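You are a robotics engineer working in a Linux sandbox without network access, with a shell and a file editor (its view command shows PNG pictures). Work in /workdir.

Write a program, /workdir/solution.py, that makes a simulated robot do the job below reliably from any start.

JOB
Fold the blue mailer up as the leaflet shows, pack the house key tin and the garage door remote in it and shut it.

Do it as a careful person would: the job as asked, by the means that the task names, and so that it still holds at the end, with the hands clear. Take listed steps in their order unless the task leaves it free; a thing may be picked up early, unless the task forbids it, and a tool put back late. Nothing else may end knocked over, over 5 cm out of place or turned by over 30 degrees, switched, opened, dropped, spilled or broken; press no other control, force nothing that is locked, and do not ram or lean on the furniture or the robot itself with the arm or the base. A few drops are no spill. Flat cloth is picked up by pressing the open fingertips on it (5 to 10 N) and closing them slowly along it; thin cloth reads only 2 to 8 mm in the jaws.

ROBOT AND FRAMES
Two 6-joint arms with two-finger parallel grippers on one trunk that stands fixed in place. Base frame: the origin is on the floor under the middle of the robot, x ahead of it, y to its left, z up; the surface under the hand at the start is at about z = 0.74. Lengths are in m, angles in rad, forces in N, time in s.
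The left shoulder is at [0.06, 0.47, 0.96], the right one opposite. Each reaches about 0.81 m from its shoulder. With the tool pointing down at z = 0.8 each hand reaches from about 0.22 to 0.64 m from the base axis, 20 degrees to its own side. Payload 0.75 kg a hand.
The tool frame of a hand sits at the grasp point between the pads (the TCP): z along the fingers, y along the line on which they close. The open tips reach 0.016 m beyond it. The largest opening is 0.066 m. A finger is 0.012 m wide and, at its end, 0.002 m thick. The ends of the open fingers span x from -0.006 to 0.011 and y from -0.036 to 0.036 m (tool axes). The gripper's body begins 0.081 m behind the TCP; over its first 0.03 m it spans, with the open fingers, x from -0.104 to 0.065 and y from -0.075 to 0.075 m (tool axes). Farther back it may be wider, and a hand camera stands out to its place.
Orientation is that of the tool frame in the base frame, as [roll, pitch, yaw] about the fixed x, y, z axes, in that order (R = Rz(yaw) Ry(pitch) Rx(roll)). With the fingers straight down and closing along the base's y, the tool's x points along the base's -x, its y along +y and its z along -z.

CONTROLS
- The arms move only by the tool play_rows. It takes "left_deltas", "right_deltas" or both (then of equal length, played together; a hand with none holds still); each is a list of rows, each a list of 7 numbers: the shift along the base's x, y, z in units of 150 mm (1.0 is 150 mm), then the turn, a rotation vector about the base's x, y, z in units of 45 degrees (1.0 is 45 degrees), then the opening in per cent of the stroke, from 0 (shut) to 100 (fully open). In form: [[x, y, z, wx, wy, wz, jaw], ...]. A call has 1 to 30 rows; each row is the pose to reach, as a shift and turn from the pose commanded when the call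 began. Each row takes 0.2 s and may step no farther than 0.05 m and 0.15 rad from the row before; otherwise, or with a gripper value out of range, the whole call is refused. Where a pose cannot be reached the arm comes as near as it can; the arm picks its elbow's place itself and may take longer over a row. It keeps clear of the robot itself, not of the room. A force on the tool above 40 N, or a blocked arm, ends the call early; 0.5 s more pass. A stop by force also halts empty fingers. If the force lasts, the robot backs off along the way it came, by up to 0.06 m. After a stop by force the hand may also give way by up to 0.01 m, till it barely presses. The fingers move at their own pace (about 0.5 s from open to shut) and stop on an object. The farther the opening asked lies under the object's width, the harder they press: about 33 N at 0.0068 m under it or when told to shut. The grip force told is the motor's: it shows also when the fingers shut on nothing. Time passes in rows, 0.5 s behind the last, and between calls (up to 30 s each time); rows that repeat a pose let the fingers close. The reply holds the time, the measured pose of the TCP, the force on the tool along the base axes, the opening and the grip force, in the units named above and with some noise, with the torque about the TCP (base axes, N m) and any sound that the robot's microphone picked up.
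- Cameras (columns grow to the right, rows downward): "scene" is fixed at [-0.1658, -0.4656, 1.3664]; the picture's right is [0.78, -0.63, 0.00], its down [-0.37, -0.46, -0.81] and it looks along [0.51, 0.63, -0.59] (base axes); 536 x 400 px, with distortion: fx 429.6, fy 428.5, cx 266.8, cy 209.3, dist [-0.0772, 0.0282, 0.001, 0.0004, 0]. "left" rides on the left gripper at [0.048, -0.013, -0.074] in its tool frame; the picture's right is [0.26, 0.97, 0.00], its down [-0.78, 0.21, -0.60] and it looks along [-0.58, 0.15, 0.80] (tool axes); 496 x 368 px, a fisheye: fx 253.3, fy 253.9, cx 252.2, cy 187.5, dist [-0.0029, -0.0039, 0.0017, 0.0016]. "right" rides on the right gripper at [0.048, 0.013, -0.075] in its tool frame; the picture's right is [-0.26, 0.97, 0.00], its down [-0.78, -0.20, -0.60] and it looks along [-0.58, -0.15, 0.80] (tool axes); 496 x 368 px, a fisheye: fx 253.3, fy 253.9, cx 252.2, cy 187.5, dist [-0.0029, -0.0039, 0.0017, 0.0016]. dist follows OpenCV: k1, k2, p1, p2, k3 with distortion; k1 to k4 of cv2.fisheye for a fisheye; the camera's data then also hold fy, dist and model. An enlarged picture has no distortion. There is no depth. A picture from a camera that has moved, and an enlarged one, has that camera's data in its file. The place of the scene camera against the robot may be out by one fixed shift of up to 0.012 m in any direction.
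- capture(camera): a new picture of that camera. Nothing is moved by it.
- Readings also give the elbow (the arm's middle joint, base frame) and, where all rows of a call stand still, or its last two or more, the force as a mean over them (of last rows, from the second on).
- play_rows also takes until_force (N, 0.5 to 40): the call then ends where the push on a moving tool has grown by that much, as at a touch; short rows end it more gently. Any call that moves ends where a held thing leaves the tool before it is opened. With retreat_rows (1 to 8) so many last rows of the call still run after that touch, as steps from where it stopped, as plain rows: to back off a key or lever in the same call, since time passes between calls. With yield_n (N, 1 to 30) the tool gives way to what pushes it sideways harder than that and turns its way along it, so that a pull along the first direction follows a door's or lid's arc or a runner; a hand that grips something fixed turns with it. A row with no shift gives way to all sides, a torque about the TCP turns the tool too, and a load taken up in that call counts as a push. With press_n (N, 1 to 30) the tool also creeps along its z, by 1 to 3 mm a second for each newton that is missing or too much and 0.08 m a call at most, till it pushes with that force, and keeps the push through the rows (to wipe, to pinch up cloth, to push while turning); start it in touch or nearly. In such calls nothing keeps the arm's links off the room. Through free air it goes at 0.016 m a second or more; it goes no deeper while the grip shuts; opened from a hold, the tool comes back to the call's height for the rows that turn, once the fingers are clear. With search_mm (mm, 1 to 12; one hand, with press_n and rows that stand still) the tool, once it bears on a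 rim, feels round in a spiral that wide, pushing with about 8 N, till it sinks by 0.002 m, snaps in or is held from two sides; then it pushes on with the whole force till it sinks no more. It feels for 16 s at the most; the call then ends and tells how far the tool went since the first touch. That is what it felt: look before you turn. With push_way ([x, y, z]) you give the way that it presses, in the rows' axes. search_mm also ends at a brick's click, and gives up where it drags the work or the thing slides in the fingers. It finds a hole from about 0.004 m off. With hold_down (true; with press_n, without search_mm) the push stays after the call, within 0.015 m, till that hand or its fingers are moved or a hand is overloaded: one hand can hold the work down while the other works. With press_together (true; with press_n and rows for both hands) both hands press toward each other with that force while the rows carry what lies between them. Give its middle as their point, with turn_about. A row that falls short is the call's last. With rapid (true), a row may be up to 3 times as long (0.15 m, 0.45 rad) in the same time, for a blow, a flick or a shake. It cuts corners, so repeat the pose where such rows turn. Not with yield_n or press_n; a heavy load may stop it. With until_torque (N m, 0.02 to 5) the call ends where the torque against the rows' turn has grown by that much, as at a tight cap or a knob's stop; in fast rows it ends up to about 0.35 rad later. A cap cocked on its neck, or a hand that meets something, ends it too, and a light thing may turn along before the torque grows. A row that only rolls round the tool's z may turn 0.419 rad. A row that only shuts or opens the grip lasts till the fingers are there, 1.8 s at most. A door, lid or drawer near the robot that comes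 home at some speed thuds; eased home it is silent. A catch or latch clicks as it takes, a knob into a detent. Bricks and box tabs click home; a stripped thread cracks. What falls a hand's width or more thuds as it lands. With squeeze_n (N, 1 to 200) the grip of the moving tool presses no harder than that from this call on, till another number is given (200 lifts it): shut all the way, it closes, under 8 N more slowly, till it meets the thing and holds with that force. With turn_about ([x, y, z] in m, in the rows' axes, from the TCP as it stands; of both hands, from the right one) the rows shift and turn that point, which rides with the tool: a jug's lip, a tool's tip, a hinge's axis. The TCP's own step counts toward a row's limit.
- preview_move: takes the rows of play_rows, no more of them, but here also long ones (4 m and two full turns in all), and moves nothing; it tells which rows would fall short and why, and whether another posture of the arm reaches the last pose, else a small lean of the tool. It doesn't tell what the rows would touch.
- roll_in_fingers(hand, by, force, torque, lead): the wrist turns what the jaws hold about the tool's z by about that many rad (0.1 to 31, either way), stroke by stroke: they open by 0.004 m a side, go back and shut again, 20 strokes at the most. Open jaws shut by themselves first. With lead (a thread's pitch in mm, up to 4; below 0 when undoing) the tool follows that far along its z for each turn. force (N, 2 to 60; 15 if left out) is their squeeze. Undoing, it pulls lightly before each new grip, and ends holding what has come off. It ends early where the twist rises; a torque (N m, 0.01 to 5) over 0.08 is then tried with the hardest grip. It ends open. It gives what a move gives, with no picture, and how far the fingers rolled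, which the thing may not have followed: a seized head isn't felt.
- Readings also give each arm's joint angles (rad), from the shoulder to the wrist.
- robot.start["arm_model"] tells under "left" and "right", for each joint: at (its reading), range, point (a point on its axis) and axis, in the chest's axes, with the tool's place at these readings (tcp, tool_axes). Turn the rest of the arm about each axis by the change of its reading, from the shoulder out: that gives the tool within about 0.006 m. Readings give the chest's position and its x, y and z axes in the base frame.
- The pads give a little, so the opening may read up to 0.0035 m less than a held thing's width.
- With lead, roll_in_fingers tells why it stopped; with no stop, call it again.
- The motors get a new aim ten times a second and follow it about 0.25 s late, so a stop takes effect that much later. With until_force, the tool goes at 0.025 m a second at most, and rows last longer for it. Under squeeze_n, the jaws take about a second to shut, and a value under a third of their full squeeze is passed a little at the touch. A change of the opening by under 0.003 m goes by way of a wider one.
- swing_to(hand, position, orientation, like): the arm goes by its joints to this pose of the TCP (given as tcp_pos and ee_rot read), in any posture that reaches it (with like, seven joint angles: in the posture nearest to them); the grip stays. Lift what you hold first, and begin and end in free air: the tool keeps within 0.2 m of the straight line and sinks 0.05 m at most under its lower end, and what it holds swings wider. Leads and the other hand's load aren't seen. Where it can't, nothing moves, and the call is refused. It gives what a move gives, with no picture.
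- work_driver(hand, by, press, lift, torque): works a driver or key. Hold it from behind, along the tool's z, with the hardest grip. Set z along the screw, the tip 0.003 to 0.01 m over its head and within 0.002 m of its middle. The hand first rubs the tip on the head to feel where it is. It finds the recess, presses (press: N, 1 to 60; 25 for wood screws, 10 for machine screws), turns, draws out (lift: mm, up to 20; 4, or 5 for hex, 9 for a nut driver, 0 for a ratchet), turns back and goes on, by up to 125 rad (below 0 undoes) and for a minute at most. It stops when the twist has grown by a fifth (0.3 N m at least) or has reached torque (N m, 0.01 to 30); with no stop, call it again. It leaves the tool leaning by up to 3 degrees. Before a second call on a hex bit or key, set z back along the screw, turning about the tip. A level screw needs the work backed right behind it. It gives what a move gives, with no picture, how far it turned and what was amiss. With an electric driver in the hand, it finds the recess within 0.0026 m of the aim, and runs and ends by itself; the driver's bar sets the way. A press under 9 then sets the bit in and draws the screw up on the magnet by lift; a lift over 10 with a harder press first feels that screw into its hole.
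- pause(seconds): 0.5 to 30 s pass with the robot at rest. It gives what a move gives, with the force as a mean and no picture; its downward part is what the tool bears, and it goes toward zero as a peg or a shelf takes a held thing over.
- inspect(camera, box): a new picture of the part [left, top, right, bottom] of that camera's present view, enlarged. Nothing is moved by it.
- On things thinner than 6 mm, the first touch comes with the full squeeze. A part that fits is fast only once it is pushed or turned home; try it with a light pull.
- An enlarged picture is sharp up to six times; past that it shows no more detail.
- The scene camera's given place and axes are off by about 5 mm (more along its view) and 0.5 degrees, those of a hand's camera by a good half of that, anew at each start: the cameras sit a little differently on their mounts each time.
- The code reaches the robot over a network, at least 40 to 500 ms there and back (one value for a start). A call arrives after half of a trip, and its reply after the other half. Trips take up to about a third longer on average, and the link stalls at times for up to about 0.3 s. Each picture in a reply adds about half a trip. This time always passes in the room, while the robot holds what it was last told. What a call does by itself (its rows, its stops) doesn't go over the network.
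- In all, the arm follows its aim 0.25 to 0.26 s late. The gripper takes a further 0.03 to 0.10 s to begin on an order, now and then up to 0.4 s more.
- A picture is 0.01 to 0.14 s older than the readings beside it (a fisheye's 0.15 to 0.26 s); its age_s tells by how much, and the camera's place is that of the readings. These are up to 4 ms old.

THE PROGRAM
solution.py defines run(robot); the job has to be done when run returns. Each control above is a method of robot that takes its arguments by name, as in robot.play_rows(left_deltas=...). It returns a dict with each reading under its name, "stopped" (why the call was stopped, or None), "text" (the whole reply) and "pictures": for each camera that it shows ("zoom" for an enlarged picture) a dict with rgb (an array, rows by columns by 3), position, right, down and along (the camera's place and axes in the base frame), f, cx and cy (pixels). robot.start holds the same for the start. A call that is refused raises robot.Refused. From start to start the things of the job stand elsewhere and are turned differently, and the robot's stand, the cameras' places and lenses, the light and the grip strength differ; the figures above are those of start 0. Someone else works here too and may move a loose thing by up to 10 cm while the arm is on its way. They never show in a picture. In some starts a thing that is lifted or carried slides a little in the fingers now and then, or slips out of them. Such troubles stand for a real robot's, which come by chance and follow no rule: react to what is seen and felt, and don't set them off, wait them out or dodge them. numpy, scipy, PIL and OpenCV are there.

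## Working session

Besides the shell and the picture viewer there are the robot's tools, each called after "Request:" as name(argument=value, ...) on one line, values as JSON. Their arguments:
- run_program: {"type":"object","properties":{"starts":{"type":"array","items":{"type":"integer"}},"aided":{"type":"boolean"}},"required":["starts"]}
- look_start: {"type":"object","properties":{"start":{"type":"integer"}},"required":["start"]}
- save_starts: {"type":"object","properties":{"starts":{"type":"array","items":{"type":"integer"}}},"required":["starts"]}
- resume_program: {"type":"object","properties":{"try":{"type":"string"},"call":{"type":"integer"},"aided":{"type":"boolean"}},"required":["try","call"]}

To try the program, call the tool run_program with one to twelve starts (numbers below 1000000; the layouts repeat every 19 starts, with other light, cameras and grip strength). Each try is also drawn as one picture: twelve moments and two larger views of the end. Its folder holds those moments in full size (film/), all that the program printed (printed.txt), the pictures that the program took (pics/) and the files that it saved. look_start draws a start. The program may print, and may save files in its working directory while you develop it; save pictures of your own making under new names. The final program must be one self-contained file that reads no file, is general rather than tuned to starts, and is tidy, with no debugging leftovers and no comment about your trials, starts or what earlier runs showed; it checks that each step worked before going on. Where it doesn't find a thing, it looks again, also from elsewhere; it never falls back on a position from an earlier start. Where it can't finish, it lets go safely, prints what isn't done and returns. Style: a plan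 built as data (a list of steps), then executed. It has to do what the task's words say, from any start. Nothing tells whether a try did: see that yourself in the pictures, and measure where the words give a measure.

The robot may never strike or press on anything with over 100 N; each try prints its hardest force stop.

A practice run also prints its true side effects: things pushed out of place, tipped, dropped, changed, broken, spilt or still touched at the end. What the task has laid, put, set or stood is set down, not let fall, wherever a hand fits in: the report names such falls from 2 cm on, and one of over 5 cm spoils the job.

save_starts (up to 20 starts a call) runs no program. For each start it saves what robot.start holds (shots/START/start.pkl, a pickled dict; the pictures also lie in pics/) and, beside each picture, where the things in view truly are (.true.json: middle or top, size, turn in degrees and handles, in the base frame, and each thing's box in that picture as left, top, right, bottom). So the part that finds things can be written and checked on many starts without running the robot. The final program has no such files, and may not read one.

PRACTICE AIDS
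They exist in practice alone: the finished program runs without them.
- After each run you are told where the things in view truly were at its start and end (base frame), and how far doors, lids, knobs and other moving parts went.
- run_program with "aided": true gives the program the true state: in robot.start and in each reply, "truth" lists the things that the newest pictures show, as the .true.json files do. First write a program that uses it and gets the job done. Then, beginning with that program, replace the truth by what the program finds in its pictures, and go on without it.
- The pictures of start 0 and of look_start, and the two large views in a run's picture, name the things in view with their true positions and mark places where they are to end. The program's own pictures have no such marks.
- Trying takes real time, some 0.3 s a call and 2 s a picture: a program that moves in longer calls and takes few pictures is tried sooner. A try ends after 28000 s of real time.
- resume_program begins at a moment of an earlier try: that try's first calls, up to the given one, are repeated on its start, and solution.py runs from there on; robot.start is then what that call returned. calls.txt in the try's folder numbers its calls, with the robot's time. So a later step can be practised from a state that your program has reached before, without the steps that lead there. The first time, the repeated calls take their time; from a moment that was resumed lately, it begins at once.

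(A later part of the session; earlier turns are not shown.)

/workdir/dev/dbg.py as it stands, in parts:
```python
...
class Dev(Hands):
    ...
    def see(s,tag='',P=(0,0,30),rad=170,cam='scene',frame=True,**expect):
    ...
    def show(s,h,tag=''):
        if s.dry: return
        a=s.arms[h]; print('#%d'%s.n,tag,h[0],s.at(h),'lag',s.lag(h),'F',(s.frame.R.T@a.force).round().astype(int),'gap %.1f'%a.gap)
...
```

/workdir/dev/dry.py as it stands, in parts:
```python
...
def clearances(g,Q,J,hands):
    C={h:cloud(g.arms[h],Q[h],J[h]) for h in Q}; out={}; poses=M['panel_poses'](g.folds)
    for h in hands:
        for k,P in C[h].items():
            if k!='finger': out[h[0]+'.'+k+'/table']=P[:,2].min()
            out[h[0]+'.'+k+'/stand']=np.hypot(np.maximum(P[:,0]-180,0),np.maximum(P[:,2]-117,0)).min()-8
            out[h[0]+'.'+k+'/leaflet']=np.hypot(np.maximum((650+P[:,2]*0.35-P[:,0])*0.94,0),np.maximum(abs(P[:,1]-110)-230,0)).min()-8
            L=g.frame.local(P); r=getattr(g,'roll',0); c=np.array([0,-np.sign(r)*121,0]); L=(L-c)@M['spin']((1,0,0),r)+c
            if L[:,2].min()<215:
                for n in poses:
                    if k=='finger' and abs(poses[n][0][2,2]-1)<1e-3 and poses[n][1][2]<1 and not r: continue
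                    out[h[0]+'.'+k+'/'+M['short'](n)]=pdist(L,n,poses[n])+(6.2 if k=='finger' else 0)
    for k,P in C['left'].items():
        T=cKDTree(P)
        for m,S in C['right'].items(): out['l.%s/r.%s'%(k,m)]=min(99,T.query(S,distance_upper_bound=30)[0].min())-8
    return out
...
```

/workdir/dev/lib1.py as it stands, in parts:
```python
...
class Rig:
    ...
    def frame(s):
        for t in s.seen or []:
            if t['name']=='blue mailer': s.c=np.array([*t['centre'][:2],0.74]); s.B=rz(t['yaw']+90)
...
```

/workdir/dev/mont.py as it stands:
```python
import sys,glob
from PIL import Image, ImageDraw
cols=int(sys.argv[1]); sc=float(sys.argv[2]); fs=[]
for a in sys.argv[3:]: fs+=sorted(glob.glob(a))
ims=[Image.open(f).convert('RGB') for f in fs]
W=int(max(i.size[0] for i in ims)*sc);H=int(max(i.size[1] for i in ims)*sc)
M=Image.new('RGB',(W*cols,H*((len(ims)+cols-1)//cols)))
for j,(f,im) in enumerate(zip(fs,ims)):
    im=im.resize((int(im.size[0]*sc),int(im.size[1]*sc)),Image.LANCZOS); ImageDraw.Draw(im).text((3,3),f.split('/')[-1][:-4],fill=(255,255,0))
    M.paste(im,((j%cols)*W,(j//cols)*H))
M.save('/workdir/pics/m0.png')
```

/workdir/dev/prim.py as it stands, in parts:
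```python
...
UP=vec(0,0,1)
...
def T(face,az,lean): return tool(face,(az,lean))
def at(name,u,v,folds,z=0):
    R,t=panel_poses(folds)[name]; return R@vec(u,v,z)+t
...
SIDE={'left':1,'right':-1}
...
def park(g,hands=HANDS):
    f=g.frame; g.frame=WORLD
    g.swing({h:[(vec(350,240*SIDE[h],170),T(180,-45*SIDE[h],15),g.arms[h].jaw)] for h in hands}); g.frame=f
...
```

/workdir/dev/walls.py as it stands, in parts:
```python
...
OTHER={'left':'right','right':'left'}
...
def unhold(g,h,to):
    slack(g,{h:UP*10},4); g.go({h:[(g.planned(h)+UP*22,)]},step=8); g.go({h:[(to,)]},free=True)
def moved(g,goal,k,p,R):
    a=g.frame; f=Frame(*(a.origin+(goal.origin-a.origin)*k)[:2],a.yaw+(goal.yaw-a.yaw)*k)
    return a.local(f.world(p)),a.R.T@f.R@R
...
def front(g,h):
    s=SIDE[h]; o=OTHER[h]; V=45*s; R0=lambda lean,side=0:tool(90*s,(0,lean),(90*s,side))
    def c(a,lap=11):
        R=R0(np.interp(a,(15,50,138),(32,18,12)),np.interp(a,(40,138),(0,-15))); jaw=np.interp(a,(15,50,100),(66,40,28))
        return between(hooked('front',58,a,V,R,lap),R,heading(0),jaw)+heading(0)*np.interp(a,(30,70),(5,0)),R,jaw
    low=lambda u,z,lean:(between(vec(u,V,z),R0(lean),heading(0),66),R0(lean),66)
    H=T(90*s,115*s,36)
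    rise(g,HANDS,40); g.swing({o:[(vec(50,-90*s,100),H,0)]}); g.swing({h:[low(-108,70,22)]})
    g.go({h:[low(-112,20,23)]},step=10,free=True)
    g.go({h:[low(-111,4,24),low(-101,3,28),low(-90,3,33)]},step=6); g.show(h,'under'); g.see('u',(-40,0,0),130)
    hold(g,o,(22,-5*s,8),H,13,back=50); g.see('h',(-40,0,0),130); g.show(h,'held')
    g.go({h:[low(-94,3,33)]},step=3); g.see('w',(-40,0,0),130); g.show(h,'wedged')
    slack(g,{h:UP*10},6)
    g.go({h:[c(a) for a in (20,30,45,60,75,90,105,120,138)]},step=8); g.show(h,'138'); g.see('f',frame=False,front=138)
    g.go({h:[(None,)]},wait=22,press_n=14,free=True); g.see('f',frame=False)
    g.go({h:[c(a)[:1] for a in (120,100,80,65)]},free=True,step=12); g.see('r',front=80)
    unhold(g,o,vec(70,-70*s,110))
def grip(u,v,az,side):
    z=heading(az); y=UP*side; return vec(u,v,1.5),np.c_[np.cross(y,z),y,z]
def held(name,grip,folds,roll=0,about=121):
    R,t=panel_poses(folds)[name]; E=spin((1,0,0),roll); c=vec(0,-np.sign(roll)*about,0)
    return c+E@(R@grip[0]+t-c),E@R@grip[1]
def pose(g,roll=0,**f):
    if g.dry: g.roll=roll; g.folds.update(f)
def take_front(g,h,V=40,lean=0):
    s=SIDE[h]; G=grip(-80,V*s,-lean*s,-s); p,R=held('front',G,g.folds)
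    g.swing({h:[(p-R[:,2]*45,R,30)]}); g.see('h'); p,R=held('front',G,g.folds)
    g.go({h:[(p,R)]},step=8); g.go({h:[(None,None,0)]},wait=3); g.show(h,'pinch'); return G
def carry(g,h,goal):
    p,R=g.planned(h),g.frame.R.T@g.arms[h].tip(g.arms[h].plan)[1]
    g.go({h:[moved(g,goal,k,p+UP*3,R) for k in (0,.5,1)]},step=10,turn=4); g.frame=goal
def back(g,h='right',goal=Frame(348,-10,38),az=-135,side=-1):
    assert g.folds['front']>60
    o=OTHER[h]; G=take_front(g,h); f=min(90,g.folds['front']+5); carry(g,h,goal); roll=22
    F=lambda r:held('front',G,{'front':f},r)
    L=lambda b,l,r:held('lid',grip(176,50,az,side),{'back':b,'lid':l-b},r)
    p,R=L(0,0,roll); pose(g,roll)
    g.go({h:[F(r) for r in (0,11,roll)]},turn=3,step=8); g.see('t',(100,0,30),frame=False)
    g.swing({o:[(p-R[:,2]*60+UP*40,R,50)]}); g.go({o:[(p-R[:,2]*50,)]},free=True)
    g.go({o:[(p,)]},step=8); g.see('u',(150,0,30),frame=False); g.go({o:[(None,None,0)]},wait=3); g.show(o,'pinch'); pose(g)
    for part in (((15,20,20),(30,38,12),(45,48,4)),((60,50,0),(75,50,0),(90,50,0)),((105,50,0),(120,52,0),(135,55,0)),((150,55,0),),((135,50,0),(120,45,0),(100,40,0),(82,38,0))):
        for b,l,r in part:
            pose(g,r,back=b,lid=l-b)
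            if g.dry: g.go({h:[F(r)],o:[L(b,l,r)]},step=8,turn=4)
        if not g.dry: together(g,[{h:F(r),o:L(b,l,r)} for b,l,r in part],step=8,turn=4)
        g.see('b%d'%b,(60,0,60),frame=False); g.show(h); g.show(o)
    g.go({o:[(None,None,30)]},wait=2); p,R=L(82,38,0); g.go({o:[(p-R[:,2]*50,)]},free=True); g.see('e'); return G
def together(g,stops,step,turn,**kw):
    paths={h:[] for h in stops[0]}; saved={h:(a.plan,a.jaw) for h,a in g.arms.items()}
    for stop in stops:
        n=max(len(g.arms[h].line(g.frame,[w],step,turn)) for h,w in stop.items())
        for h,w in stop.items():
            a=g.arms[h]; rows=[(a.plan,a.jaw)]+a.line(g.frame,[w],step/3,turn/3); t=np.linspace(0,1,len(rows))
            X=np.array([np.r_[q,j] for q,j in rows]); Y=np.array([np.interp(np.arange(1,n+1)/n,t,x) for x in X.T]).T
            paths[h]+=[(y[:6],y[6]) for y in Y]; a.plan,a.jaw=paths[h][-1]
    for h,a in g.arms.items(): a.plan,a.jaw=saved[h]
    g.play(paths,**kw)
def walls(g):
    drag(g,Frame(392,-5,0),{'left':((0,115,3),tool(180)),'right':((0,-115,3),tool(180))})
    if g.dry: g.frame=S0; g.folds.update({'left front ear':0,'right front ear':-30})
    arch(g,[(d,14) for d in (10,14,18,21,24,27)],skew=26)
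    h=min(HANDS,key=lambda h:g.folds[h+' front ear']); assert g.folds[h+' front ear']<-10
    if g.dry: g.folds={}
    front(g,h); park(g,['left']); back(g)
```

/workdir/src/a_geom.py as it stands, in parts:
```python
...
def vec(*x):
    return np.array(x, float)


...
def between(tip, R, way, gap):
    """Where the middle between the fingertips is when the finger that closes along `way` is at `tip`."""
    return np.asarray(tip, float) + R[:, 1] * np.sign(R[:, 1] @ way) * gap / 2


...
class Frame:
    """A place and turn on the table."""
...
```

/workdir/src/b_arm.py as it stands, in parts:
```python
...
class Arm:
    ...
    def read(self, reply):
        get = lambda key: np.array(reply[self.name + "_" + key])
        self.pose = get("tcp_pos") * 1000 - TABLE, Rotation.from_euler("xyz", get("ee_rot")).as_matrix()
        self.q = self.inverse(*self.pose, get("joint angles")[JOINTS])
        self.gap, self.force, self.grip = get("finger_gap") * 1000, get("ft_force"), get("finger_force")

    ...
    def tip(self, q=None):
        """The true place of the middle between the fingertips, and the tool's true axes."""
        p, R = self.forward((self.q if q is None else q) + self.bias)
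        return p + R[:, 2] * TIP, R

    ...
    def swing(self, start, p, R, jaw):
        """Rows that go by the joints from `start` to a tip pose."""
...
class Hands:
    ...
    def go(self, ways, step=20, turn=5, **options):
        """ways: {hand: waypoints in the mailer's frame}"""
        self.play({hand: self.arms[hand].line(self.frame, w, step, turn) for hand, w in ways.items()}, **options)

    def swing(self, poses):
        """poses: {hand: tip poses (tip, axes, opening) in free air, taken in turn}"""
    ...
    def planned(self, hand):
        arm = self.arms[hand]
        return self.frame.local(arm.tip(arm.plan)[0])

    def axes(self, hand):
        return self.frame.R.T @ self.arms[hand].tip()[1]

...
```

Request:
run_program(starts=[11], aided=true)

```text
start 11: the program crashed; ended at 84 s after 44 calls; force stops 0; side effects: keybox remote on the floor; picture: runs/054_start11/film.png
truly, at the start (base frame, m): blue mailer middle [0.37, 0.053, 0.741], turned -97.0 degrees; house key tin middle [0.443, 0.358, 0.748], turned 157.0 degrees; blue mailer inside top [0.373, 0.052, 0.743], turned -97.0 degrees; garage door remote middle [0.381, -0.262, 0.748], turned -5.0 degrees; blue mailer right wall top middle [0.353, -0.091, 0.741], turned to -0.0 degrees (shut 90.0, open 0.0); blue mailer right outer wall middle [0.356, -0.059, 0.741], turned to -0.0 degrees (shut 90.0, open 0.0); blue mailer right inner wall middle [0.349, -0.122, 0.741], turned to -0.0 degrees (shut 90.0, open 0.0); blue mailer right front ear middle [0.284, -0.038, 0.741], turned to -0.0 degrees (shut 90.0, open 0.0); blue mailer right back ear middle [0.431, -0.055, 0.741], turned to 0.0 degrees (shut 90.0, open 0.0); blue mailer front wall middle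 [0.295, 0.062, 0.741], turned to 0.0 degrees (shut 90.0, open 0.0); blue mailer back wall middle [0.445, 0.044, 0.741], turned to -0.0 degrees (shut 90.0, open 0.0); blue mailer right lid wing middle [0.507, -0.057, 0.741], turned to 0.0 degrees (shut 90.0, open 0.0); blue mailer lid middle [0.518, 0.035, 0.741], turned to -0.0 degrees (shut 90.0, open 0.0); blue mailer left front ear middle [0.308, 0.161, 0.741], turned to -0.0 degrees (shut 90.0, open 0.0); blue mailer left outer wall middle [0.383, 0.164, 0.741], turned to -0.0 degrees (shut 90.0, open 0.0); blue mailer left wall top middle [0.387, 0.197, 0.741], turned to -0.0 degrees (shut 90.0, open 0.0)
truly, at the end (base frame, m): blue mailer middle [0.376, -0.094, 0.742], turned 166.0 degrees; house key tin middle [0.443, 0.358, 0.748], turned 157.0 degrees; blue mailer inside top [0.375, -0.098, 0.743], turned 166.0 degrees; garage door remote middle [0.189, -0.309, 0.008], turned -178.0 degrees; blue mailer front wall middle [0.388, -0.045, 0.77], turned to 81.0 degrees (shut 90.0, open 0.0); blue mailer right front ear middle [0.297, -0.011, 0.767], turned to -34.1 degrees (shut 90.0, open 0.0); blue mailer right outer wall middle [0.267, -0.067, 0.742], turned to 0.0 degrees (shut 90.0, open 0.0); blue mailer right wall top middle [0.235, -0.06, 0.742], turned to 0.2 degrees (shut 90.0, open 0.0); blue mailer right back ear middle [0.261, -0.142, 0.742], turned to 0.3 degrees (shut 90.0, open 0.0); blue mailer back wall middle [0.358, -0.168, 0.742], turned to 0.1 degrees (shut 90.0, open 0.0); blue mailer left front ear middle [0.485, -0.06, 0.767], turned to -26.7 degrees (shut 90.0, open 0.0); blue mailer right inner wall middle [0.205, -0.052, 0.742], turned to -0.1 degrees (shut 90.0, open 0.0);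 blue mailer left outer wall middle [0.485, -0.121, 0.742], turned to -0.0 degrees (shut 90.0, open 0.0); blue mailer left back ear middle [0.455, -0.19, 0.742], turned to 1.3 degrees (shut 90.0, open 0.0); blue mailer left wall top middle [0.517, -0.129, 0.742], turned to 0.8 degrees (shut 90.0, open 0.0); blue mailer right lid wing middle [0.25, -0.217, 0.742], turned to 0.5 degrees (shut 90.0, open 0.0)
truly, parts that move: blue mailer right wall top turns from 90 (shut) to 0 (open) degrees: -0 at the start, -0 to 0.4 on the way, 0.2 at the end; blue mailer right outer wall turns from 90 (shut) to 0 (open) degrees: -0 at the start, -2.6 to 0.9 on the way, 0 at the end; blue mailer right inner wall turns from 90 (shut) to 0 (open) degrees: -0 at the start, -0.1 to -0 on the way, -0.1 at the end; blue mailer right front ear turns from 90 (shut) to 0 (open) degrees: -0 at the start, -95.5 to 0.1 on the way, -34.1 at the end; blue mailer right back ear turns from 90 (shut) to 0 (open) degrees: 0 at the start, 0 to 0.3 on the way, 0.3 at the end; blue mailer front wall turns from 90 (shut) to 0 (open) degrees: 0 at the start, -1.9 to 154.8 on the way, 81 at the end; blue mailer back wall turns from 90 (shut) to 0 (open) degrees: -0 at the start, -0.2 to 4 on the way, 0.1 at the end; blue mailer right lid wing turns from 90 (shut) to 0 (open) degrees: 0 at the start, 0 to 0.5 on the way, 0.5 at the end
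#7 01drag  @389,9,1
10 3 F-16|1 F-18; 14 12 F-5|11 F-5; 18 14 F-15|14 F-12; 21 19 F-4|18 F-5; 24 22 F-14|20 F-11; #17 02r LFE=-2 LI=1 RFE=-38 RO=-1 @393,5,0 tilt 5
#22 under r [-62.6 -45.4  20.5] lag [-0.3 -0.4 -0.5] F [0 0 1] gap 65.7
#23 03u LW=1 @393,4,0 tilt 5
#28 04h back=4 front=5 LBE=1 RFE=-11 RO=1 @396,1,0 tilt 4
#28 held r [-65.7 -43.1  19.4] lag [-0.3 -2.1 -1.5] F [ 0 -1  3] gap 65.3
#30 05w  @396,1,0 tilt 4
#30 wedged r [-65.7 -43.2  19.4] lag [ 0.6  1.8 -1.6] F [2 6 0] gap 65.3
#32 138 r [ -0.8 -41.7  40.1] lag [-1.9  4.1  3.2] F [-5 -2  3] gap 28.4
#33 06f back=0 front=124 RFE=-25 @406,2,1
#35 07f front=155 LFE=-57 RFE=-61 @406,2,1
#37 08r front=78 LFE=-27 RFE=-36 @406,2,1
   SOUND 43 0.0, 1.0, 0.0], [0.0, 0.0, 1.0]] heard: thud
#44 09h front=81 RFE=-34 @376,-94,-104
Traceback (most recent call last):
  File "solution.py", line 539, in run
    def run(robot): walls(Dev(robot))
                    ~~~~~^^^^^^^^^^^^
  File "solution.py", line 538, in walls
    front(g,h); park(g,['left']); back(g)
                                  ~~~~^^^
  File "solution.py", line 508, in back
    o=OTHER[h]; G=take_front(g,h); f=min(90,g.folds['front']+5); carry(g,h,goal); roll=22
                  ~~~~~~~~~~^^^^^
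  File "solution.py", line 502, in take_front
    g.go({h:[(p,R)]},step=8); g.go({h:[(None,None,0)]},wait=3); g.show(h,'pinch'); return G
    ~~~~^^^^^^^^^^^^^^^^^^^^
  File "solution.py", line 293, in go
    self.play({hand: self.arms[hand].line(self.frame, w, step, turn) for hand, w in ways.items()}, **options)
                     ~~~~~~~~~~~~~~~~~~~~^^^^^^^^^^^^^^^^^^^^^^^^^^^
  File "solution.py", line 230, in line
    q = self.solve(p + (p1 - p) * k, rodrigues(w * k) @ R, q)
  File "solution.py", line 215, in solve
    raise Trouble("the %s hand cannot reach %s (joints %s)" % (self.name, p.round(), np.degrees(q).round()))
<run_path>.Trouble: the right hand cannot reach [345. -38.  70.] (joints [ 60.  42.  72. -10.  68. 175.])
```

```bash
cd /workdir && python3 - <<'E'
s=open('/workdir/dev/dry.py').read()
s=s.replace("(6.2 if k=='finger' else 0)","((4.6 if J[h]>4 or not getattr(g,'pinch',{}).get(h) else 9) if k=='finger' else 0)")
open('/workdir/dev/dry.py','w').write(s)
s=open('/workdir/dev/walls.py').read()
s=s.replace("G=grip(-80,V*s,-lean*s,-s)","G=grip(-80,V*s,-lean*s,s)")
s=s.replace("g.go({h:[(None,None,0)]},wait=3); g.show(h,'pinch')","shut(g,h)").replace("g.go({o:[(None,None,0)]},wait=3); g.show(o,'pinch')","shut(g,o)")
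s=s.replace("def take_front","def shut(g,h):\n    g.pinch[h]=1; g.go({h:[(None,None,0)]},wait=3); g.show(h,'pinch')\ndef release(g,h,jaw=30):\n    g.go({h:[(None,None,jaw)]},wait=2); g.pinch[h]=0\ndef take_front")
s=s.replace("g.go({o:[(None,None,30)]},wait=2)","release(g,o)")
s=s.replace("    unhold(g,o,vec(70,-70*s,110))","    unhold(g,o,vec(70,-70*s,110)); g.go({h:[(g.planned(h)+UP*40,)]},free=True)")
open('/workdir/dev/walls.py','w').write(s)
s=open('/workdir/dev/dbg.py').read()
s=s.replace("s.k=0\n","s.k=0; s.pinch={}\n")
open('/workdir/dev/dbg.py','w').write(s)
E
./mk dev/prim.py dev/walls.py dev/x.py && python3 dev/dry.py 25 2>&1 | tail -12 | cut -c1-170
```

```text
#27 front:489 (23 rows)  r.finger/front=3@1
time 112 s, 58 calls
```

Request:
run_program(starts=[11], aided=true)

```text
start 11: the program ran to its end; ended at 116 s after 67 calls; force stops 0; side effects: keybox front is still touched; picture: runs/055_start11/film.png
truly, at the start (base frame, m): blue mailer middle [0.37, 0.053, 0.741], turned -97.0 degrees; house key tin middle [0.443, 0.358, 0.748], turned 157.0 degrees; blue mailer inside top [0.373, 0.052, 0.743], turned -97.0 degrees; garage door remote middle [0.381, -0.262, 0.748], turned -5.0 degrees; blue mailer right wall top middle [0.353, -0.091, 0.741], turned to -0.0 degrees (shut 90.0, open 0.0); blue mailer right outer wall middle [0.356, -0.059, 0.741], turned to -0.0 degrees (shut 90.0, open 0.0); blue mailer right inner wall middle [0.349, -0.122, 0.741], turned to -0.0 degrees (shut 90.0, open 0.0); blue mailer right front ear middle [0.284, -0.038, 0.741], turned to -0.0 degrees (shut 90.0, open 0.0); blue mailer right back ear middle [0.431, -0.055, 0.741], turned to 0.0 degrees (shut 90.0, open 0.0);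 blue mailer front wall middle [0.295, 0.062, 0.741], turned to 0.0 degrees (shut 90.0, open 0.0); blue mailer back wall middle [0.445, 0.044, 0.741], turned to -0.0 degrees (shut 90.0, open 0.0); blue mailer right lid wing middle [0.507, -0.057, 0.741], turned to 0.0 degrees (shut 90.0, open 0.0); blue mailer lid middle [0.518, 0.035, 0.741], turned to -0.0 degrees (shut 90.0, open 0.0); blue mailer left front ear middle [0.308, 0.161, 0.741], turned to -0.0 degrees (shut 90.0, open 0.0); blue mailer left outer wall middle [0.383, 0.164, 0.741], turned to -0.0 degrees (shut 90.0, open 0.0); blue mailer left wall top middle [0.387, 0.197, 0.741], turned to -0.0 degrees (shut 90.0, open 0.0)
truly, at the end (base frame, m): blue mailer middle [0.341, -0.008, 0.742], turned -52.0 degrees; house key tin middle [0.443, 0.358, 0.748], turned 157.0 degrees; blue mailer inside top [0.344, -0.006, 0.744], turned -52.0 degrees; garage door remote middle [0.381, -0.262, 0.748], turned -5.0 degrees; blue mailer front wall middle [0.302, -0.039, 0.771], turned to 83.3 degrees (shut 90.0, open 0.0); blue mailer right front ear middle [0.354, -0.122, 0.768], turned to -32.7 degrees (shut 90.0, open 0.0); blue mailer left lid wing middle [0.371, 0.133, 0.816], turned to 1.2 degrees (shut 90.0, open 0.0); blue mailer tuck flap middle [0.477, 0.098, 0.85], turned to -0.0 degrees (shut 90.0, open 0.0); blue mailer right outer wall middle [0.411, -0.097, 0.742], turned to 0.3 degrees (shut 90.0, open 0.0); blue mailer lid middle [0.429, 0.061, 0.816], turned to -34.7 degrees (shut 90.0, open 0.0); blue mailer back wall middle [0.388, 0.028, 0.768], turned to 64.3 degrees (shut 90.0, open 0.0); blue mailer right wall top middle [0.431, -0.122, 0.742], turned to 1.2 degrees (shut 90.0, open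 0.0); blue mailer right back ear middle [0.45, -0.05, 0.766], turned to -0.9 degrees (shut 90.0, open 0.0); blue mailer left front ear middle [0.235, 0.033, 0.769], turned to -23.4 degrees (shut 90.0, open 0.0); blue mailer left back ear middle [0.326, 0.107, 0.766], turned to -0.9 degrees (shut 90.0, open 0.0); blue mailer right inner wall middle [0.451, -0.147, 0.743], turned to 1.3 degrees (shut 90.0, open 0.0)
truly, parts that move: blue mailer right wall top turns from 90 (shut) to 0 (open) degrees: -0 at the start, -0 to 5.5 on the way, 1.2 at the end; blue mailer right outer wall turns from 90 (shut) to 0 (open) degrees: -0 at the start, -2.1 to 10.5 on the way, 0.3 at the end; blue mailer right inner wall turns from 90 (shut) to 0 (open) degrees: -0 at the start, -0 to 4.7 on the way, 1.3 at the end; blue mailer right front ear turns from 90 (shut) to 0 (open) degrees: -0 at the start, -95.3 to -0 on the way, -32.7 at the end; blue mailer right back ear turns from 90 (shut) to 0 (open) degrees: 0 at the start, -0.9 to 1.4 on the way, -0.9 at the end; blue mailer front wall turns from 90 (shut) to 0 (open) degrees: 0 at the start, -1.8 to 152.6 on the way, 83.3 at the end; blue mailer back wall turns from 90 (shut) to 0 (open) degrees: -0 at the start, -0.1 to 134.5 on the way, 64.3 at the end; blue mailer right lid wing turns from 90 (shut) to 0 (open) degrees: 0 at the start, 0 to 1.4 on the way, 1.4 at the end
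#7 01drag  @389,11,1
10 3 F-14|1 F-19; 14 11 F-6|11 F-5; 18 14 F-10|14 F-13; 21 18 F-7|18 F-7; 24 22 F-8|21 F-10; #17 02r LFE=-3 LI=1 RFE=-37 RO=-1 @391,8,0 tilt 5
#22 under r [-63.2 -45.4  21.6] lag [-0.9 -0.4  0.6] F [0 1 1] gap 65.7
#23 03u  @392,8,0 tilt 5
#28 04h back=4 front=4 LBE=1 RFE=-10 RO=1 @394,5,0 tilt 4
#28 held r [-66.7 -43.9  19.7] lag [-1.4 -1.9 -1.3] F [ 0 -1  4] gap 65.5
#30 05w  @394,5,0 tilt 4
#30 wedged r [-66.8 -43.9  19.7] lag [-0.5  1.1 -1.3] F [2 4 0] gap 65.3
#32 138 r [ -1.8 -41.7  39.6] lag [-3.   4.1  2.7] F [-6 -3  3] gap 28.5
#33 06f back=0 front=123 RFE=-25 @405,6,1
#35 07f front=153 LFE=-50 RFE=-54 @405,6,1
#37 08r front=78 LFE=-23 RFE=-36 @405,6,1
#44 09h RFE=-34 @391,12,1
#46 pinch r [-54.4 -42.9  32.1] lag [-0.8 -2.9 -2.1] F [ 0 -1  2] gap 1.9
#49 10t front=82 RBE=1 RFE=-33 RI=5 RO=10 RT=5 @350,-15,38 tilt 23
#53 11u  @350,-16,38 tilt 23
#54 pinch l [175.9  35.1  64.4] lag [-0.1 -1.9 -1.1] F [-1  2  2] gap 1.9
#56 12b45 back=10 front=96 lid=24 RI=1 RO=2 RT=1 @339,-11,38 tilt 13
#56  r [-56.6 -41.3  38.5] lag [-5.8  1.3 -1.8] F [-6 -1  0] gap 1.9
#56  l [141.   41.7 109.2] lag [ 5.7 -1.2  1.8] F [ 5 -3 -1] gap 2.0
#58 13b90 back=32 front=98 lid=11 @337,-15,39 tilt 11
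#58  r [-58.3 -42.1  32.4] lag [-7.6 -2.1 -2.3] F [-12  -6   6] gap 1.8
#58  l [117.9  48.9 121.5] lag [25.3 -1.1  7.3] F [14  3  3] gap 2.3
#60 14b135 back=114 front=87 lid=-59 RO=1 RW=1 @339,-14,39
#60  r [-57.6 -42.1  32.5] lag [-6.9 -2.1 -2.2] F [-9 -5  3] gap 1.8
#60  l [ 52.7  44.8 117.7] lag [ 6.1 -5.2 16.6] F [4 0 7] gap 2.0
#62 15b150 back=134 front=85 LBE=-0 lid=-81 RBE=-0 @340,-12,38
#62  r [-56.7 -41.2  32.6] lag [-6.  -1.2 -2.1] F [-6  0  0] gap 1.8
#62  l [ 39.8  44.7 104.1] lag [ 2.4 -5.3 15. ] F [ 0 -1  8] gap 2.1
#64 16b82 back=75 lid=-38 @341,-9,38 tilt 1
#64  r [-54.8 -39.   32.9] lag [-4.1  1.  -1.9] F [-4  0  0] gap 1.7
#64  l [112.4  49.4 104.8] lag [ 1.4 -0.6  1.9] F [-2  2  1] gap 2.0
#67 17e back=64 front=83 lid=-35 @341,-8,38 tilt 1
```

```bash
cd /workdir
python3 dev/mont.py 3 0.75 runs/055_start11/11u.png runs/055_start11/15b150.png runs/055_start11/17e.png
```

```text
(no output)
```

View /workdir/pics/m0.png

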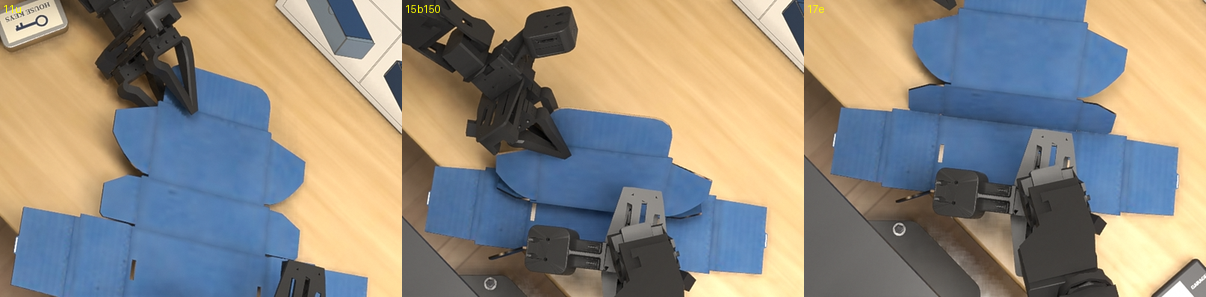

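```bash
cd /workdir && python3 - <<'E'
s=open('/workdir/dev/walls.py').read()
s=s.replace("def take_front(g,h,V=40,lean=0):","def take_front(g,h,V=40,lean=25):")
s=s.replace("G=take_front(g,h); f=min(90,g.folds['front']+5); carry(g,h,goal)","G=take_front(g,h,lean=15); f=95; carry(g,h,G,goal)")
s=s.replace('''def carry(g,h,goal):
    p,R=g.planned(h),g.frame.R.T@g.arms[h].tip(g.arms[h].plan)[1]
    g.go({h:[moved(g,goal,k,p+UP*3,R) for k in (0,.5,1)]},step=10,turn=4); g.frame=goal''','''def carry(g,h,G,goal):
    p,R=held('front',G,{'front':90}); pose(g,front=90); old=g.frame
    ways=[moved(g,goal,k,p+UP*2,R) for k in (0,.5,1)]; saved=g.folds
    if g.dry: g.nocard=True
    g.go({h:ways},step=10,turn=4); g.frame=goal; g.nocard=False
    g.go({h:[(p,R)]},free=True); g.go({h:[(p-UP*1,R)]})''')
a=s.index("    for part in (((15,20,20)"); b=s.index("def together")
s=s[:a]+'''    def stage(part,extra=np.zeros(3)):
        if g.dry:
            for b,l,r in part: pose(g,r,back=b,lid=l-b); g.go({h:[F(r)],o:[L(b,l,r)]},step=8,turn=4)
        else: together(g,[{h:F(r),o:(L(b,l,r)[0]+extra,L(b,l,r)[1])} for b,l,r in part],step=8,turn=4)
    stage(((15,25,18),(30,42,9),(45,50,2),(60,52,0),(75,52,0),(90,52,0))); g.see('b90',(60,0,60),frame=False); g.show(o)
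    stage(((105,52,0),(120,52,0),(135,55,0),(150,55,0))); extra=np.zeros(3)
    for k in range(2):
        extra+=(L(150,55,0)[0]-g.at(o)+(g.at(h)-F(0)[0])*(1,0,0))*(1,0,1); stage(((150,55,0),),extra); g.see('b150',(60,0,60),frame=False); g.show(o)
    stage(((135,50,0),(120,45,0),(100,42,0),(85,42,0)))
    release(g,o); p,R=L(85,42,0); g.go({o:[(p-R[:,2]*50,)]},free=True); g.see('e',back=78,lid=-38); return G
def ears(g,h):
    s=SIDE[h]; B=lambda az,lean:T((az+180)*s,az*s,lean)
    for wall,w in (('back',1),('front',-1)):
        name=h+' '+wall+' ear'; e0=g.folds.get(name,0)
        def c(e,out=4): return at(name,w*(46.5+17),s*(80.8+30),{**g.folds,name:e},-out),B(-90+w*np.interp(e,(0,150),(-15,15)),50)
        p,R=c(e0,22)
        g.swing({h:[(p-R[:,2]*60+UP*10,R,0)]}); g.go({h:[(p-R[:,2]*25,)]},free=True); g.go({h:[(p,)]},step=10)
        pose(g,**{name:170})
        g.go({h:[c(e) for e in np.linspace(e0+10,152,8)]},step=8); g.see('e',(0,60*s,30),120,frame=False); g.show(h)
        g.go({h:[c(e) for e in (130,110,90,70)]+[(c(70)[0]+vec(0,35*s,35),)]},step=12,free=True); g.see('e',(0,60*s,30),120,**{name:75})
def side(g,h,G,about):
    s=SIDE[h]; o=OTHER[h]; F=lambda r:held('front',G,{'front':90},r*s,about); way=vec(0,s,0); roll=12*(204+121)/(204+about)
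    R=lambda lean:T(180,-90*s,lean); N=lambda a,p:{h+' outer':a,h+' top':(p-a)/2,h+' inner':(p-a)/2}
    def c(a,p,lean,jaw,lap,d): return between(at(h+' inner',0,s*(204-lap),N(a,p),-d),R(lean),way,jaw),R(lean),jaw
    g.swing({h:[(vec(0,250*s,90),R(55),0)]}); pose(g,roll*s)
    g.go({o:[F(roll/2),F(roll)]},turn=3,step=8); g.see('r',(0,100*s,30),150,frame=False)
    g.go({h:[(vec(0,225*s,38),R(60))]},free=True); g.go({h:[(vec(0,178*s,34),)]},step=8); g.see('u',(0,100*s,30),150,frame=False); pose(g,0,**N(30,54))
    together(g,[{o:F(roll/2),h:(vec(0,174*s,42),)},{o:F(0),h:c(25,45,60,0,22,10)}],step=6,turn=3); g.see('u',(0,100*s,30),150,frame=False)
    for part in (((40,72,55,0,22,4),(55,100,45,0,22,2),(70,128,35,15,22,2)),((85,155,22,40,23,1),(92,180,12,46,24,1)),((92,210,8,40,24,1),(91,240,5,30,24,1)),((90,262,3,20,24,1),)):
        pose(g,0,**N(part[-1][0]+1,part[-1][1]+8))
        g.go({h:[c(*x) for x in part]},step=6,turn=4); g.see('s%d'%part[-1][1],(0,70*s,40),110,frame=False); g.show(h)
    shut(g,h); g.see('c',(0,70*s,40),110,frame=False); release(g,h); g.go({h:[(g.planned(h)+UP*70,)]},free=True); g.see('c',(0,70*s,40),110,**N(90,270))
def let_go(g,h):
    release(g,h); g.go({h:[(g.planned(h)-g.axes(h)[:,2]*60,)]},free=True); park(g,[h])
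'''+s[b:]
s=s.replace("front(g,h); park(g,['left']); back(g)","""front(g,h); park(g,['left']); G=back(g)
    park(g,['left']); carry(g,'right',G,Frame(360,10,-10)); g.see('m'); ears(g,'left'); park(g,['left'])
    carry(g,'right',G,Frame(360,-10,10)); let_go(g,'right'); G=take_front(g,'left'); carry(g,'left',G,Frame(360,-10,10)); g.see('m')
    ears(g,'right'); side(g,'right',G,121); park(g,['right'])
    let_go(g,'left'); G=take_front(g,'right'); carry(g,'right',G,Frame(360,10,-10)); g.see('m'); side(g,'left',G,84); park(g,['left']); let_go(g,'right'); g.see('end')""")
s=s.replace("g.show(h,'under'); g.see('u',(-40,0,0),130)","g.see('u',(-40,0,0),130)").replace("; g.show(h,'held')","").replace("g.see('w',(-40,0,0),130); g.show(h,'wedged')","").replace("g.show(h,'138'); g.see('f',frame=False,front=138)","pose(g,front=138)")
open('/workdir/dev/walls.py','w').write(s)
s=open('/workdir/dev/dry.py').read()
s=s.replace("if L[:,2].min()<215:","if L[:,2].min()<215 and not getattr(g,'nocard',0):")
open('/workdir/dev/dry.py','w').write(s)
E
./mk dev/prim.py dev/walls.py dev/x.py && python3 dev/dry.py 31 2>&1 | tail -40 | cut -c1-190
```

```text
#101 side:547 (5 rows)  l q[ 54  27 113  74  12 -93] q5min 12 
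#104 side:549 (6 rows)  l q[ 57  32 102  25  21 -43] q5min 12 
#106 side:552 (7 rows)  l.d405/r.bar=-6@7
#107 side:552 (6 rows)  r.finger/RFE=3@6 l.d405/r.bar=-6@1
#108 side:552 (2 rows)  r.finger/RFE=3@1
#111 side:553 (4 rows)  l.d405/r.bar=-6@3
#128 side:552 (7 rows)  l.bar/r.d405=-6@7
#129 side:552 (6 rows)  l.finger/LFE=3@6 l.bar/r.d405=-6@1
#130 side:552 (2 rows)  l.finger/LFE=3@1
#133 side:553 (4 rows)  l.bar/r.d405=-6@3
time 273 s, 137 calls
```

```bash
cd /workdir && sed -i "s/def take_front(g,h,V=40,lean=25)/def take_front(g,h,V=45,lean=15)/; s/Frame(360,10,-10)/Frame(375,10,-10)/g; s/Frame(360,-10,10)/Frame(375,-10,10)/g; s/at(h+' inner',0,s/at(h+' inner',14,s/; s/vec(0,250\*s,90)/vec(14,250*s,90)/; s/vec(0,225\*s,38)/vec(14,225*s,38)/; s/vec(0,178\*s,34)/vec(14,178*s,34)/; s/vec(0,174\*s,42)/vec(14,174*s,42)/" dev/walls.py; ./mk dev/prim.py dev/walls.py dev/x.py && python3 dev/dry.py 31 2>&1 | tail -40 | cut -c1-190
```

```text
#107 side:552 (6 rows)  r.finger/RBE=3@6
#108 side:552 (2 rows)  r.finger/RBE=3@1
#112 park:425 (6 rows)  l.d405/r.bar=1@1
#129 side:552 (6 rows)  l.finger/LBE=3@5
#130 side:552 (2 rows)  l.finger/LBE=3@2
#134 park:425 (6 rows)  l.bar/r.d405=1@1
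time 273 s, 137 calls
```

Request:
run_program(starts=[11], aided=true)

```text
start 11: the program crashed; ended at 257 s after 147 calls; force stops 0; side effects: keybox front is still touched; picture: runs/056_start11/film.png
truly, at the start (base frame, m): blue mailer middle [0.37, 0.053, 0.741], turned -97.0 degrees; house key tin middle [0.443, 0.358, 0.748], turned 157.0 degrees; blue mailer inside top [0.373, 0.052, 0.743], turned -97.0 degrees; garage door remote middle [0.381, -0.262, 0.748], turned -5.0 degrees; blue mailer right wall top middle [0.353, -0.091, 0.741], turned to -0.0 degrees (shut 90.0, open 0.0); blue mailer right outer wall middle [0.356, -0.059, 0.741], turned to -0.0 degrees (shut 90.0, open 0.0); blue mailer right inner wall middle [0.349, -0.122, 0.741], turned to -0.0 degrees (shut 90.0, open 0.0); blue mailer right front ear middle [0.284, -0.038, 0.741], turned to -0.0 degrees (shut 90.0, open 0.0); blue mailer right back ear middle [0.431, -0.055, 0.741], turned to 0.0 degrees (shut 90.0, open 0.0); blue mailer front wall middle [0.295, 0.062, 0.741], turned to 0.0 degrees (shut 90.0, open 0.0); blue mailer back wall middle [0.445, 0.044, 0.741], turned to -0.0 degrees (shut 90.0, open 0.0); blue mailer right lid wing middle [0.507, -0.057, 0.741], turned to 0.0 degrees (shut 90.0, open 0.0); blue mailer lid middle [0.518, 0.035, 0.741], turned to -0.0 degrees (shut 90.0, open 0.0); blue mailer left front ear middle [0.308, 0.161, 0.741], turned to -0.0 degrees (shut 90.0, open 0.0); blue mailer left outer wall middle [0.383, 0.164, 0.741], turned to -0.0 degrees (shut 90.0, open 0.0); blue mailer left wall top middle [0.387, 0.197, 0.741], turned to -0.0 degrees (shut 90.0, open 0.0)
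truly, at the end (base frame, m): blue mailer middle [0.421, -0.003, 0.759], turned -96.0 degrees; house key tin middle [0.443, 0.358, 0.748], turned 157.0 degrees; blue mailer inside top [0.425, -0.004, 0.759], turned -96.0 degrees; garage door remote middle [0.381, -0.262, 0.748], turned -5.0 degrees; blue mailer front wall middle [0.378, 0.001, 0.805], turned to 67.8 degrees (shut 90.0, open 0.0); blue mailer right front ear middle [0.389, -0.086, 0.803], turned to 75.6 degrees (shut 90.0, open 0.0); blue mailer right outer wall middle [0.418, -0.109, 0.777], turned to 42.0 degrees (shut 90.0, open 0.0); blue mailer right wall top middle [0.425, -0.13, 0.798], turned to 54.9 degrees (shut 90.0, open 0.0); blue mailer left front ear middle [0.405, 0.085, 0.804], turned to 70.8 degrees (shut 90.0, open 0.0); blue mailer right inner wall middle [0.435, -0.112, 0.82], turned to 36.1 degrees (shut 90.0, open 0.0); blue mailer right back ear middle [0.464, -0.094, 0.774], turned to 72.9 degrees (shut 90.0, open 0.0); blue mailer back wall middle [0.486, -0.01, 0.76], turned to 61.7 degrees (shut 90.0, open 0.0); blue mailer left outer wall middle [0.432, 0.109, 0.759], turned to 0.0 degrees (shut 90.0, open 0.0); blue mailer left inner wall middle [0.439, 0.172, 0.76], turned to 0.9 degrees (shut 90.0, open 0.0); blue mailer left back ear middle [0.481, 0.077, 0.774], turned to 72.2 degrees (shut 90.0, open 0.0); blue mailer left wall top middle [0.435, 0.141, 0.759], turned to 0.8 degrees (shut 90.0, open 0.0)
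truly, parts that move: blue mailer right wall top turns from 90 (shut) to 0 (open) degrees: -0 at the start, -0 to 97.7 on the way, 54.9 at the end; blue mailer right outer wall turns from 90 (shut) to 0 (open) degrees: -0 at the start, -2 to 89.9 on the way, 42 at the end; blue mailer right inner wall turns from 90 (shut) to 0 (open) degrees: -0 at the start, -0 to 69.6 on the way, 36.1 at the end; blue mailer right front ear turns from 90 (shut) to 0 (open) degrees: -0 at the start, -94.7 to 146.8 on the way, 75.6 at the end; blue mailer right back ear turns from 90 (shut) to 0 (open) degrees: 0 at the start, -19.1 to 140.6 on the way, 72.9 at the end; blue mailer front wall turns from 90 (shut) to 0 (open) degrees: 0 at the start, -1.9 to 156.9 on the way, 67.8 at the end; blue mailer back wall turns from 90 (shut) to 0 (open) degrees: -0 at the start, -0.1 to 146.1 on the way, 61.7 at the end; blue mailer right lid wing turns from 90 (shut) to 0 (open) degrees: 0 at the start, 0 to 1.4 on the way, 1.1 at the end
e LFE=71 @377,13,-10
#93 19h front=88 @376,-8,10
#95 pinch l [-48.6  43.4  35. ] lag [-0.7 -1.6 -0. ] F [-1  1  1] gap 1.5
#99 20m front=90 @380,-9,11
#104 21e back=65 RBE=141 @382,-9,11
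#104  r [ 36.7 -57.6  27.4] lag [ 1.3 -0.7  2.9] F [-2 -3  1] gap 0.0
#106 22e RBE=73 @382,-9,11
#111 23e RFE=147 @382,-9,11
#111  r [-28.4 -57.5  14.7] lag [-0.9 -0.6 -3.7] F [-3 -3  2] gap 0.0
#113 24e RFE=76 @382,-9,11
#116 25r LO=6 LT=2 @388,-2,12 tilt 11
#119 26u  @388,-2,12 tilt 11
#121 27u LO=1 LT=1 RI=10 RO=21 RT=11 @391,-6,12 tilt 1
#123 28s128 RBE=87 RFE=89 RI=5 RO=86 RT=5 @391,-6,12 tilt 1
#123  r [ 14.9 -93.5  86.4] lag [ 0.9 -3.3 -1. ] F [-3 -3  1] gap 14.6
#125 29s180 RBE=89 RI=10 RO=90 RT=76 @390,-6,12
#125  r [ 14.9 -72.   59.5] lag [ 0.9 -4.9 -2.6] F [-3 -3  2] gap 46.3
#127 30s240 RI=48 RO=89 RT=98 @390,-7,12
#127  r [ 12.5 -73.9  34.1] lag [-1.5 -1.3  0.3] F [-4 -2  4] gap 30.5
#129 31s262 RI=63 @389,-7,12
#129  r [ 12.1 -76.4  31.3] lag [-1.9  3.2  2.7] F [-4  0  7] gap 20.8
#130 pinch r [ 11.8 -75.8  31.2] lag [-2.2  3.8  2.6] F [-1  2 10] gap 17.3
#131 32c RI=66 RT=96 @389,-8,12
#134 33c RBE=73 RFE=85 RI=34 RO=50 RT=55 @388,-9,11
#140 34h front=86 RFE=84 RI=38 RO=56 RT=67 @387,-9,11
#142 pinch r [-41.1 -36.3  55.9] lag [ 7.5  8.7 20.9] F [-4 -2 26] gap 1.8
#146 35m back=66 front=56 lid=-47 RFE=76 RO=42 RT=59 @404,-2,-5 tilt 37
Traceback (most recent call last):
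  File "solution.py", line 577, in run
    def run(robot): walls(Dev(robot))
                    ~~~~~^^^^^^^^^^^^
  File "solution.py", line 576, in walls
    let_go(g,'left'); G=take_front(g,'right'); carry(g,'right',G,Frame(375,10,-10)); g.see('m'); side(g,'left',G,84); park(g,['left']); let_go(g,'right'); g.see('end')
                                                                                                 ~~~~^^^^^^^^^^^^^^^
  File "solution.py", line 546, in side
    g.swing({h:[(vec(14,250*s,90),R(55),0)]}); pose(g,roll*s)
    ~~~~~~~^^^^^^^^^^^^^^^^^^^^^^^^^^^^^^^^^^
  File "solution.py", line 303, in swing
    self.play(paths, free=True)
    ~~~~~~~~~^^^^^^^^^^^^^^^^^^
  File "solution.py", line 285, in play
    raise Trouble(reply["stopped"])
<run_path>.Trouble: stopped in row 1 (right hand): the held thing left the tool; the commanded pose is now the measured one
```

```bash
cd /workdir
sed -n 11,26p runs/056_start11/printed.txt | cut -c1-120; awk '/^#130 /,/^#131 /' runs/056_start11/texts.txt | grep "right_finger\|right_mo" | head -3; python3 dev/mont.py 3 0.8 runs/056_start11/29s180.png runs/056_start11/32c.png runs/056_start11/33c.png
```

```text
#54 pinch l [175.9  35.9  62.9] lag [-0.1 -1.  -2.5] F [-1  2  1] gap 2.1
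#56 10b90 back=59 front=99 lid=-3 RI=1 RO=1 RT=1 @344,-9,39 tilt 2
#56  l [107.3  49.9 118.5] lag [16.7 -0.1  2.7] F [9 1 0] gap 2.5
#59 11b150 back=142 front=97 LBE=-9 lid=-91 RBE=-9 RO=0 @345,-9,39
#59  l [40.4 45.9 94.6] lag [ 7.  -4.1 16.5] F [ 6 13 20] gap 2.4
#61 12b150 back=146 LBE=-19 lid=-96 RBE=-19 @345,-9,39
#61  l [38.9 45.7 91. ] lag [ 8.2 -4.3 18.4] F [ 5 11 20] gap 2.5
#65 13e back=75 front=94 LBE=-8 lid=-42 RBE=-8 @348,-4,38
#70 14m back=73 front=90 lid=-43 @376,17,-10 tilt 1
#75 15e back=69 LBE=142 @378,14,-11 tilt 1
#75  l [32.7 60.5 22. ] lag [-0.7  3.6 -1.4] F [-2  2  1] gap 0.1
#77 16e back=68 LBE=72 @377,14,-11
#82 17e LFE=138 @377,13,-10
#82  l [-30.   57.5  14.7] lag [-2.4  0.6 -3.9] F [-4  3  2] gap 0.1
#84 18e LFE=71 @377,13,-10
#93 19h front=88 @376,-8,10
right_moment: [0.19, 0.13, -0.06]
right_finger_gap: 0.0173
right_finger_force: 32.4
```

View /workdir/pics/m0.png

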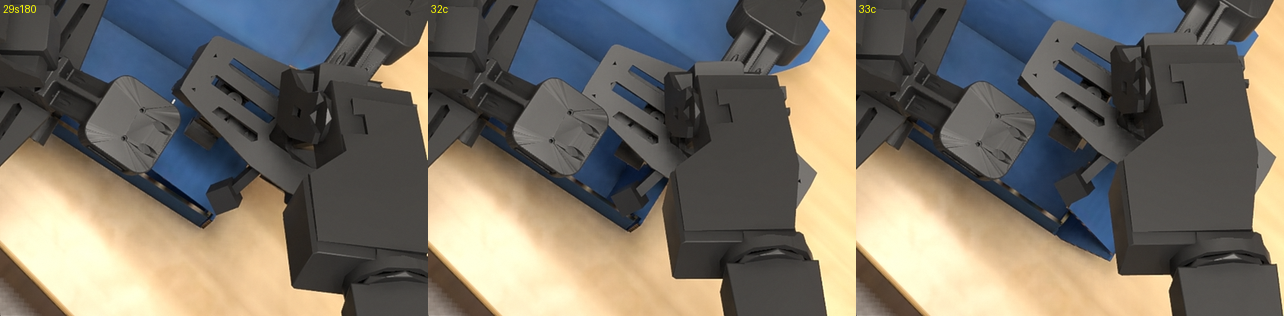

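```bash
cd /workdir && ls runs/00[1-6]*/*.png | head -40 | tr '\n' ' '; ls runs/00[1-4]*/pics | head -30 | tr '\n' ' '; python3 - <<'E'
from PIL import Image
a=Image.open('/workdir/runs/055_start11/17e.png'); print(a.size)
b=a.crop((20,130,200,290)).resize((630,560),Image.LANCZOS); c=a.crop((380,180,536,320)).resize((624,560),Image.LANCZOS)
m=Image.new('RGB',(1254,560)); m.paste(b,(0,0)); m.paste(c,(630,0)); m.save('/workdir/pics/m0.png')
E
```

```text
runs/002_start6/film.png runs/002_start6/z0.png runs/002_start6/z1.png runs/002_start6/z10.png runs/002_start6/z2.png runs/002_start6/z3.png runs/002_start6/z4.png runs/002_start6/z5.png runs/002_start6/z6.png runs/002_start6/z7.png runs/002_start6/z8.png runs/002_start6/z9.png runs/003_start6/film.png runs/004_start12/film.png runs/004_start12/g0.png runs/004_start12/g1.png runs/004_start12/g2.png runs/004_start12/g3.png runs/004_start12/h0.png runs/004_start12/h1.png runs/004_start12/h2.png runs/004_start12/h3.png runs/004_start12/i0.png runs/004_start12/i1.png runs/005_start11/film.png runs/005_start11/left00.png runs/005_start11/left01.png runs/005_start11/left02.png runs/005_start11/left03.png runs/005_start11/left04.png runs/005_start11/left05.png runs/005_start11/left06.png runs/005_start11/left07.png runs/005_start11/left08.png runs/005_start11/left09.png runs/005_start11/left10.png runs/005_start11/left11.png runs/005_start11/left12.png runs/005_start11/left13.png runs/005_start11/left14.png (536, 396)ls: cannot access 'runs/00[1-4]*/pics': No such file or directory
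```

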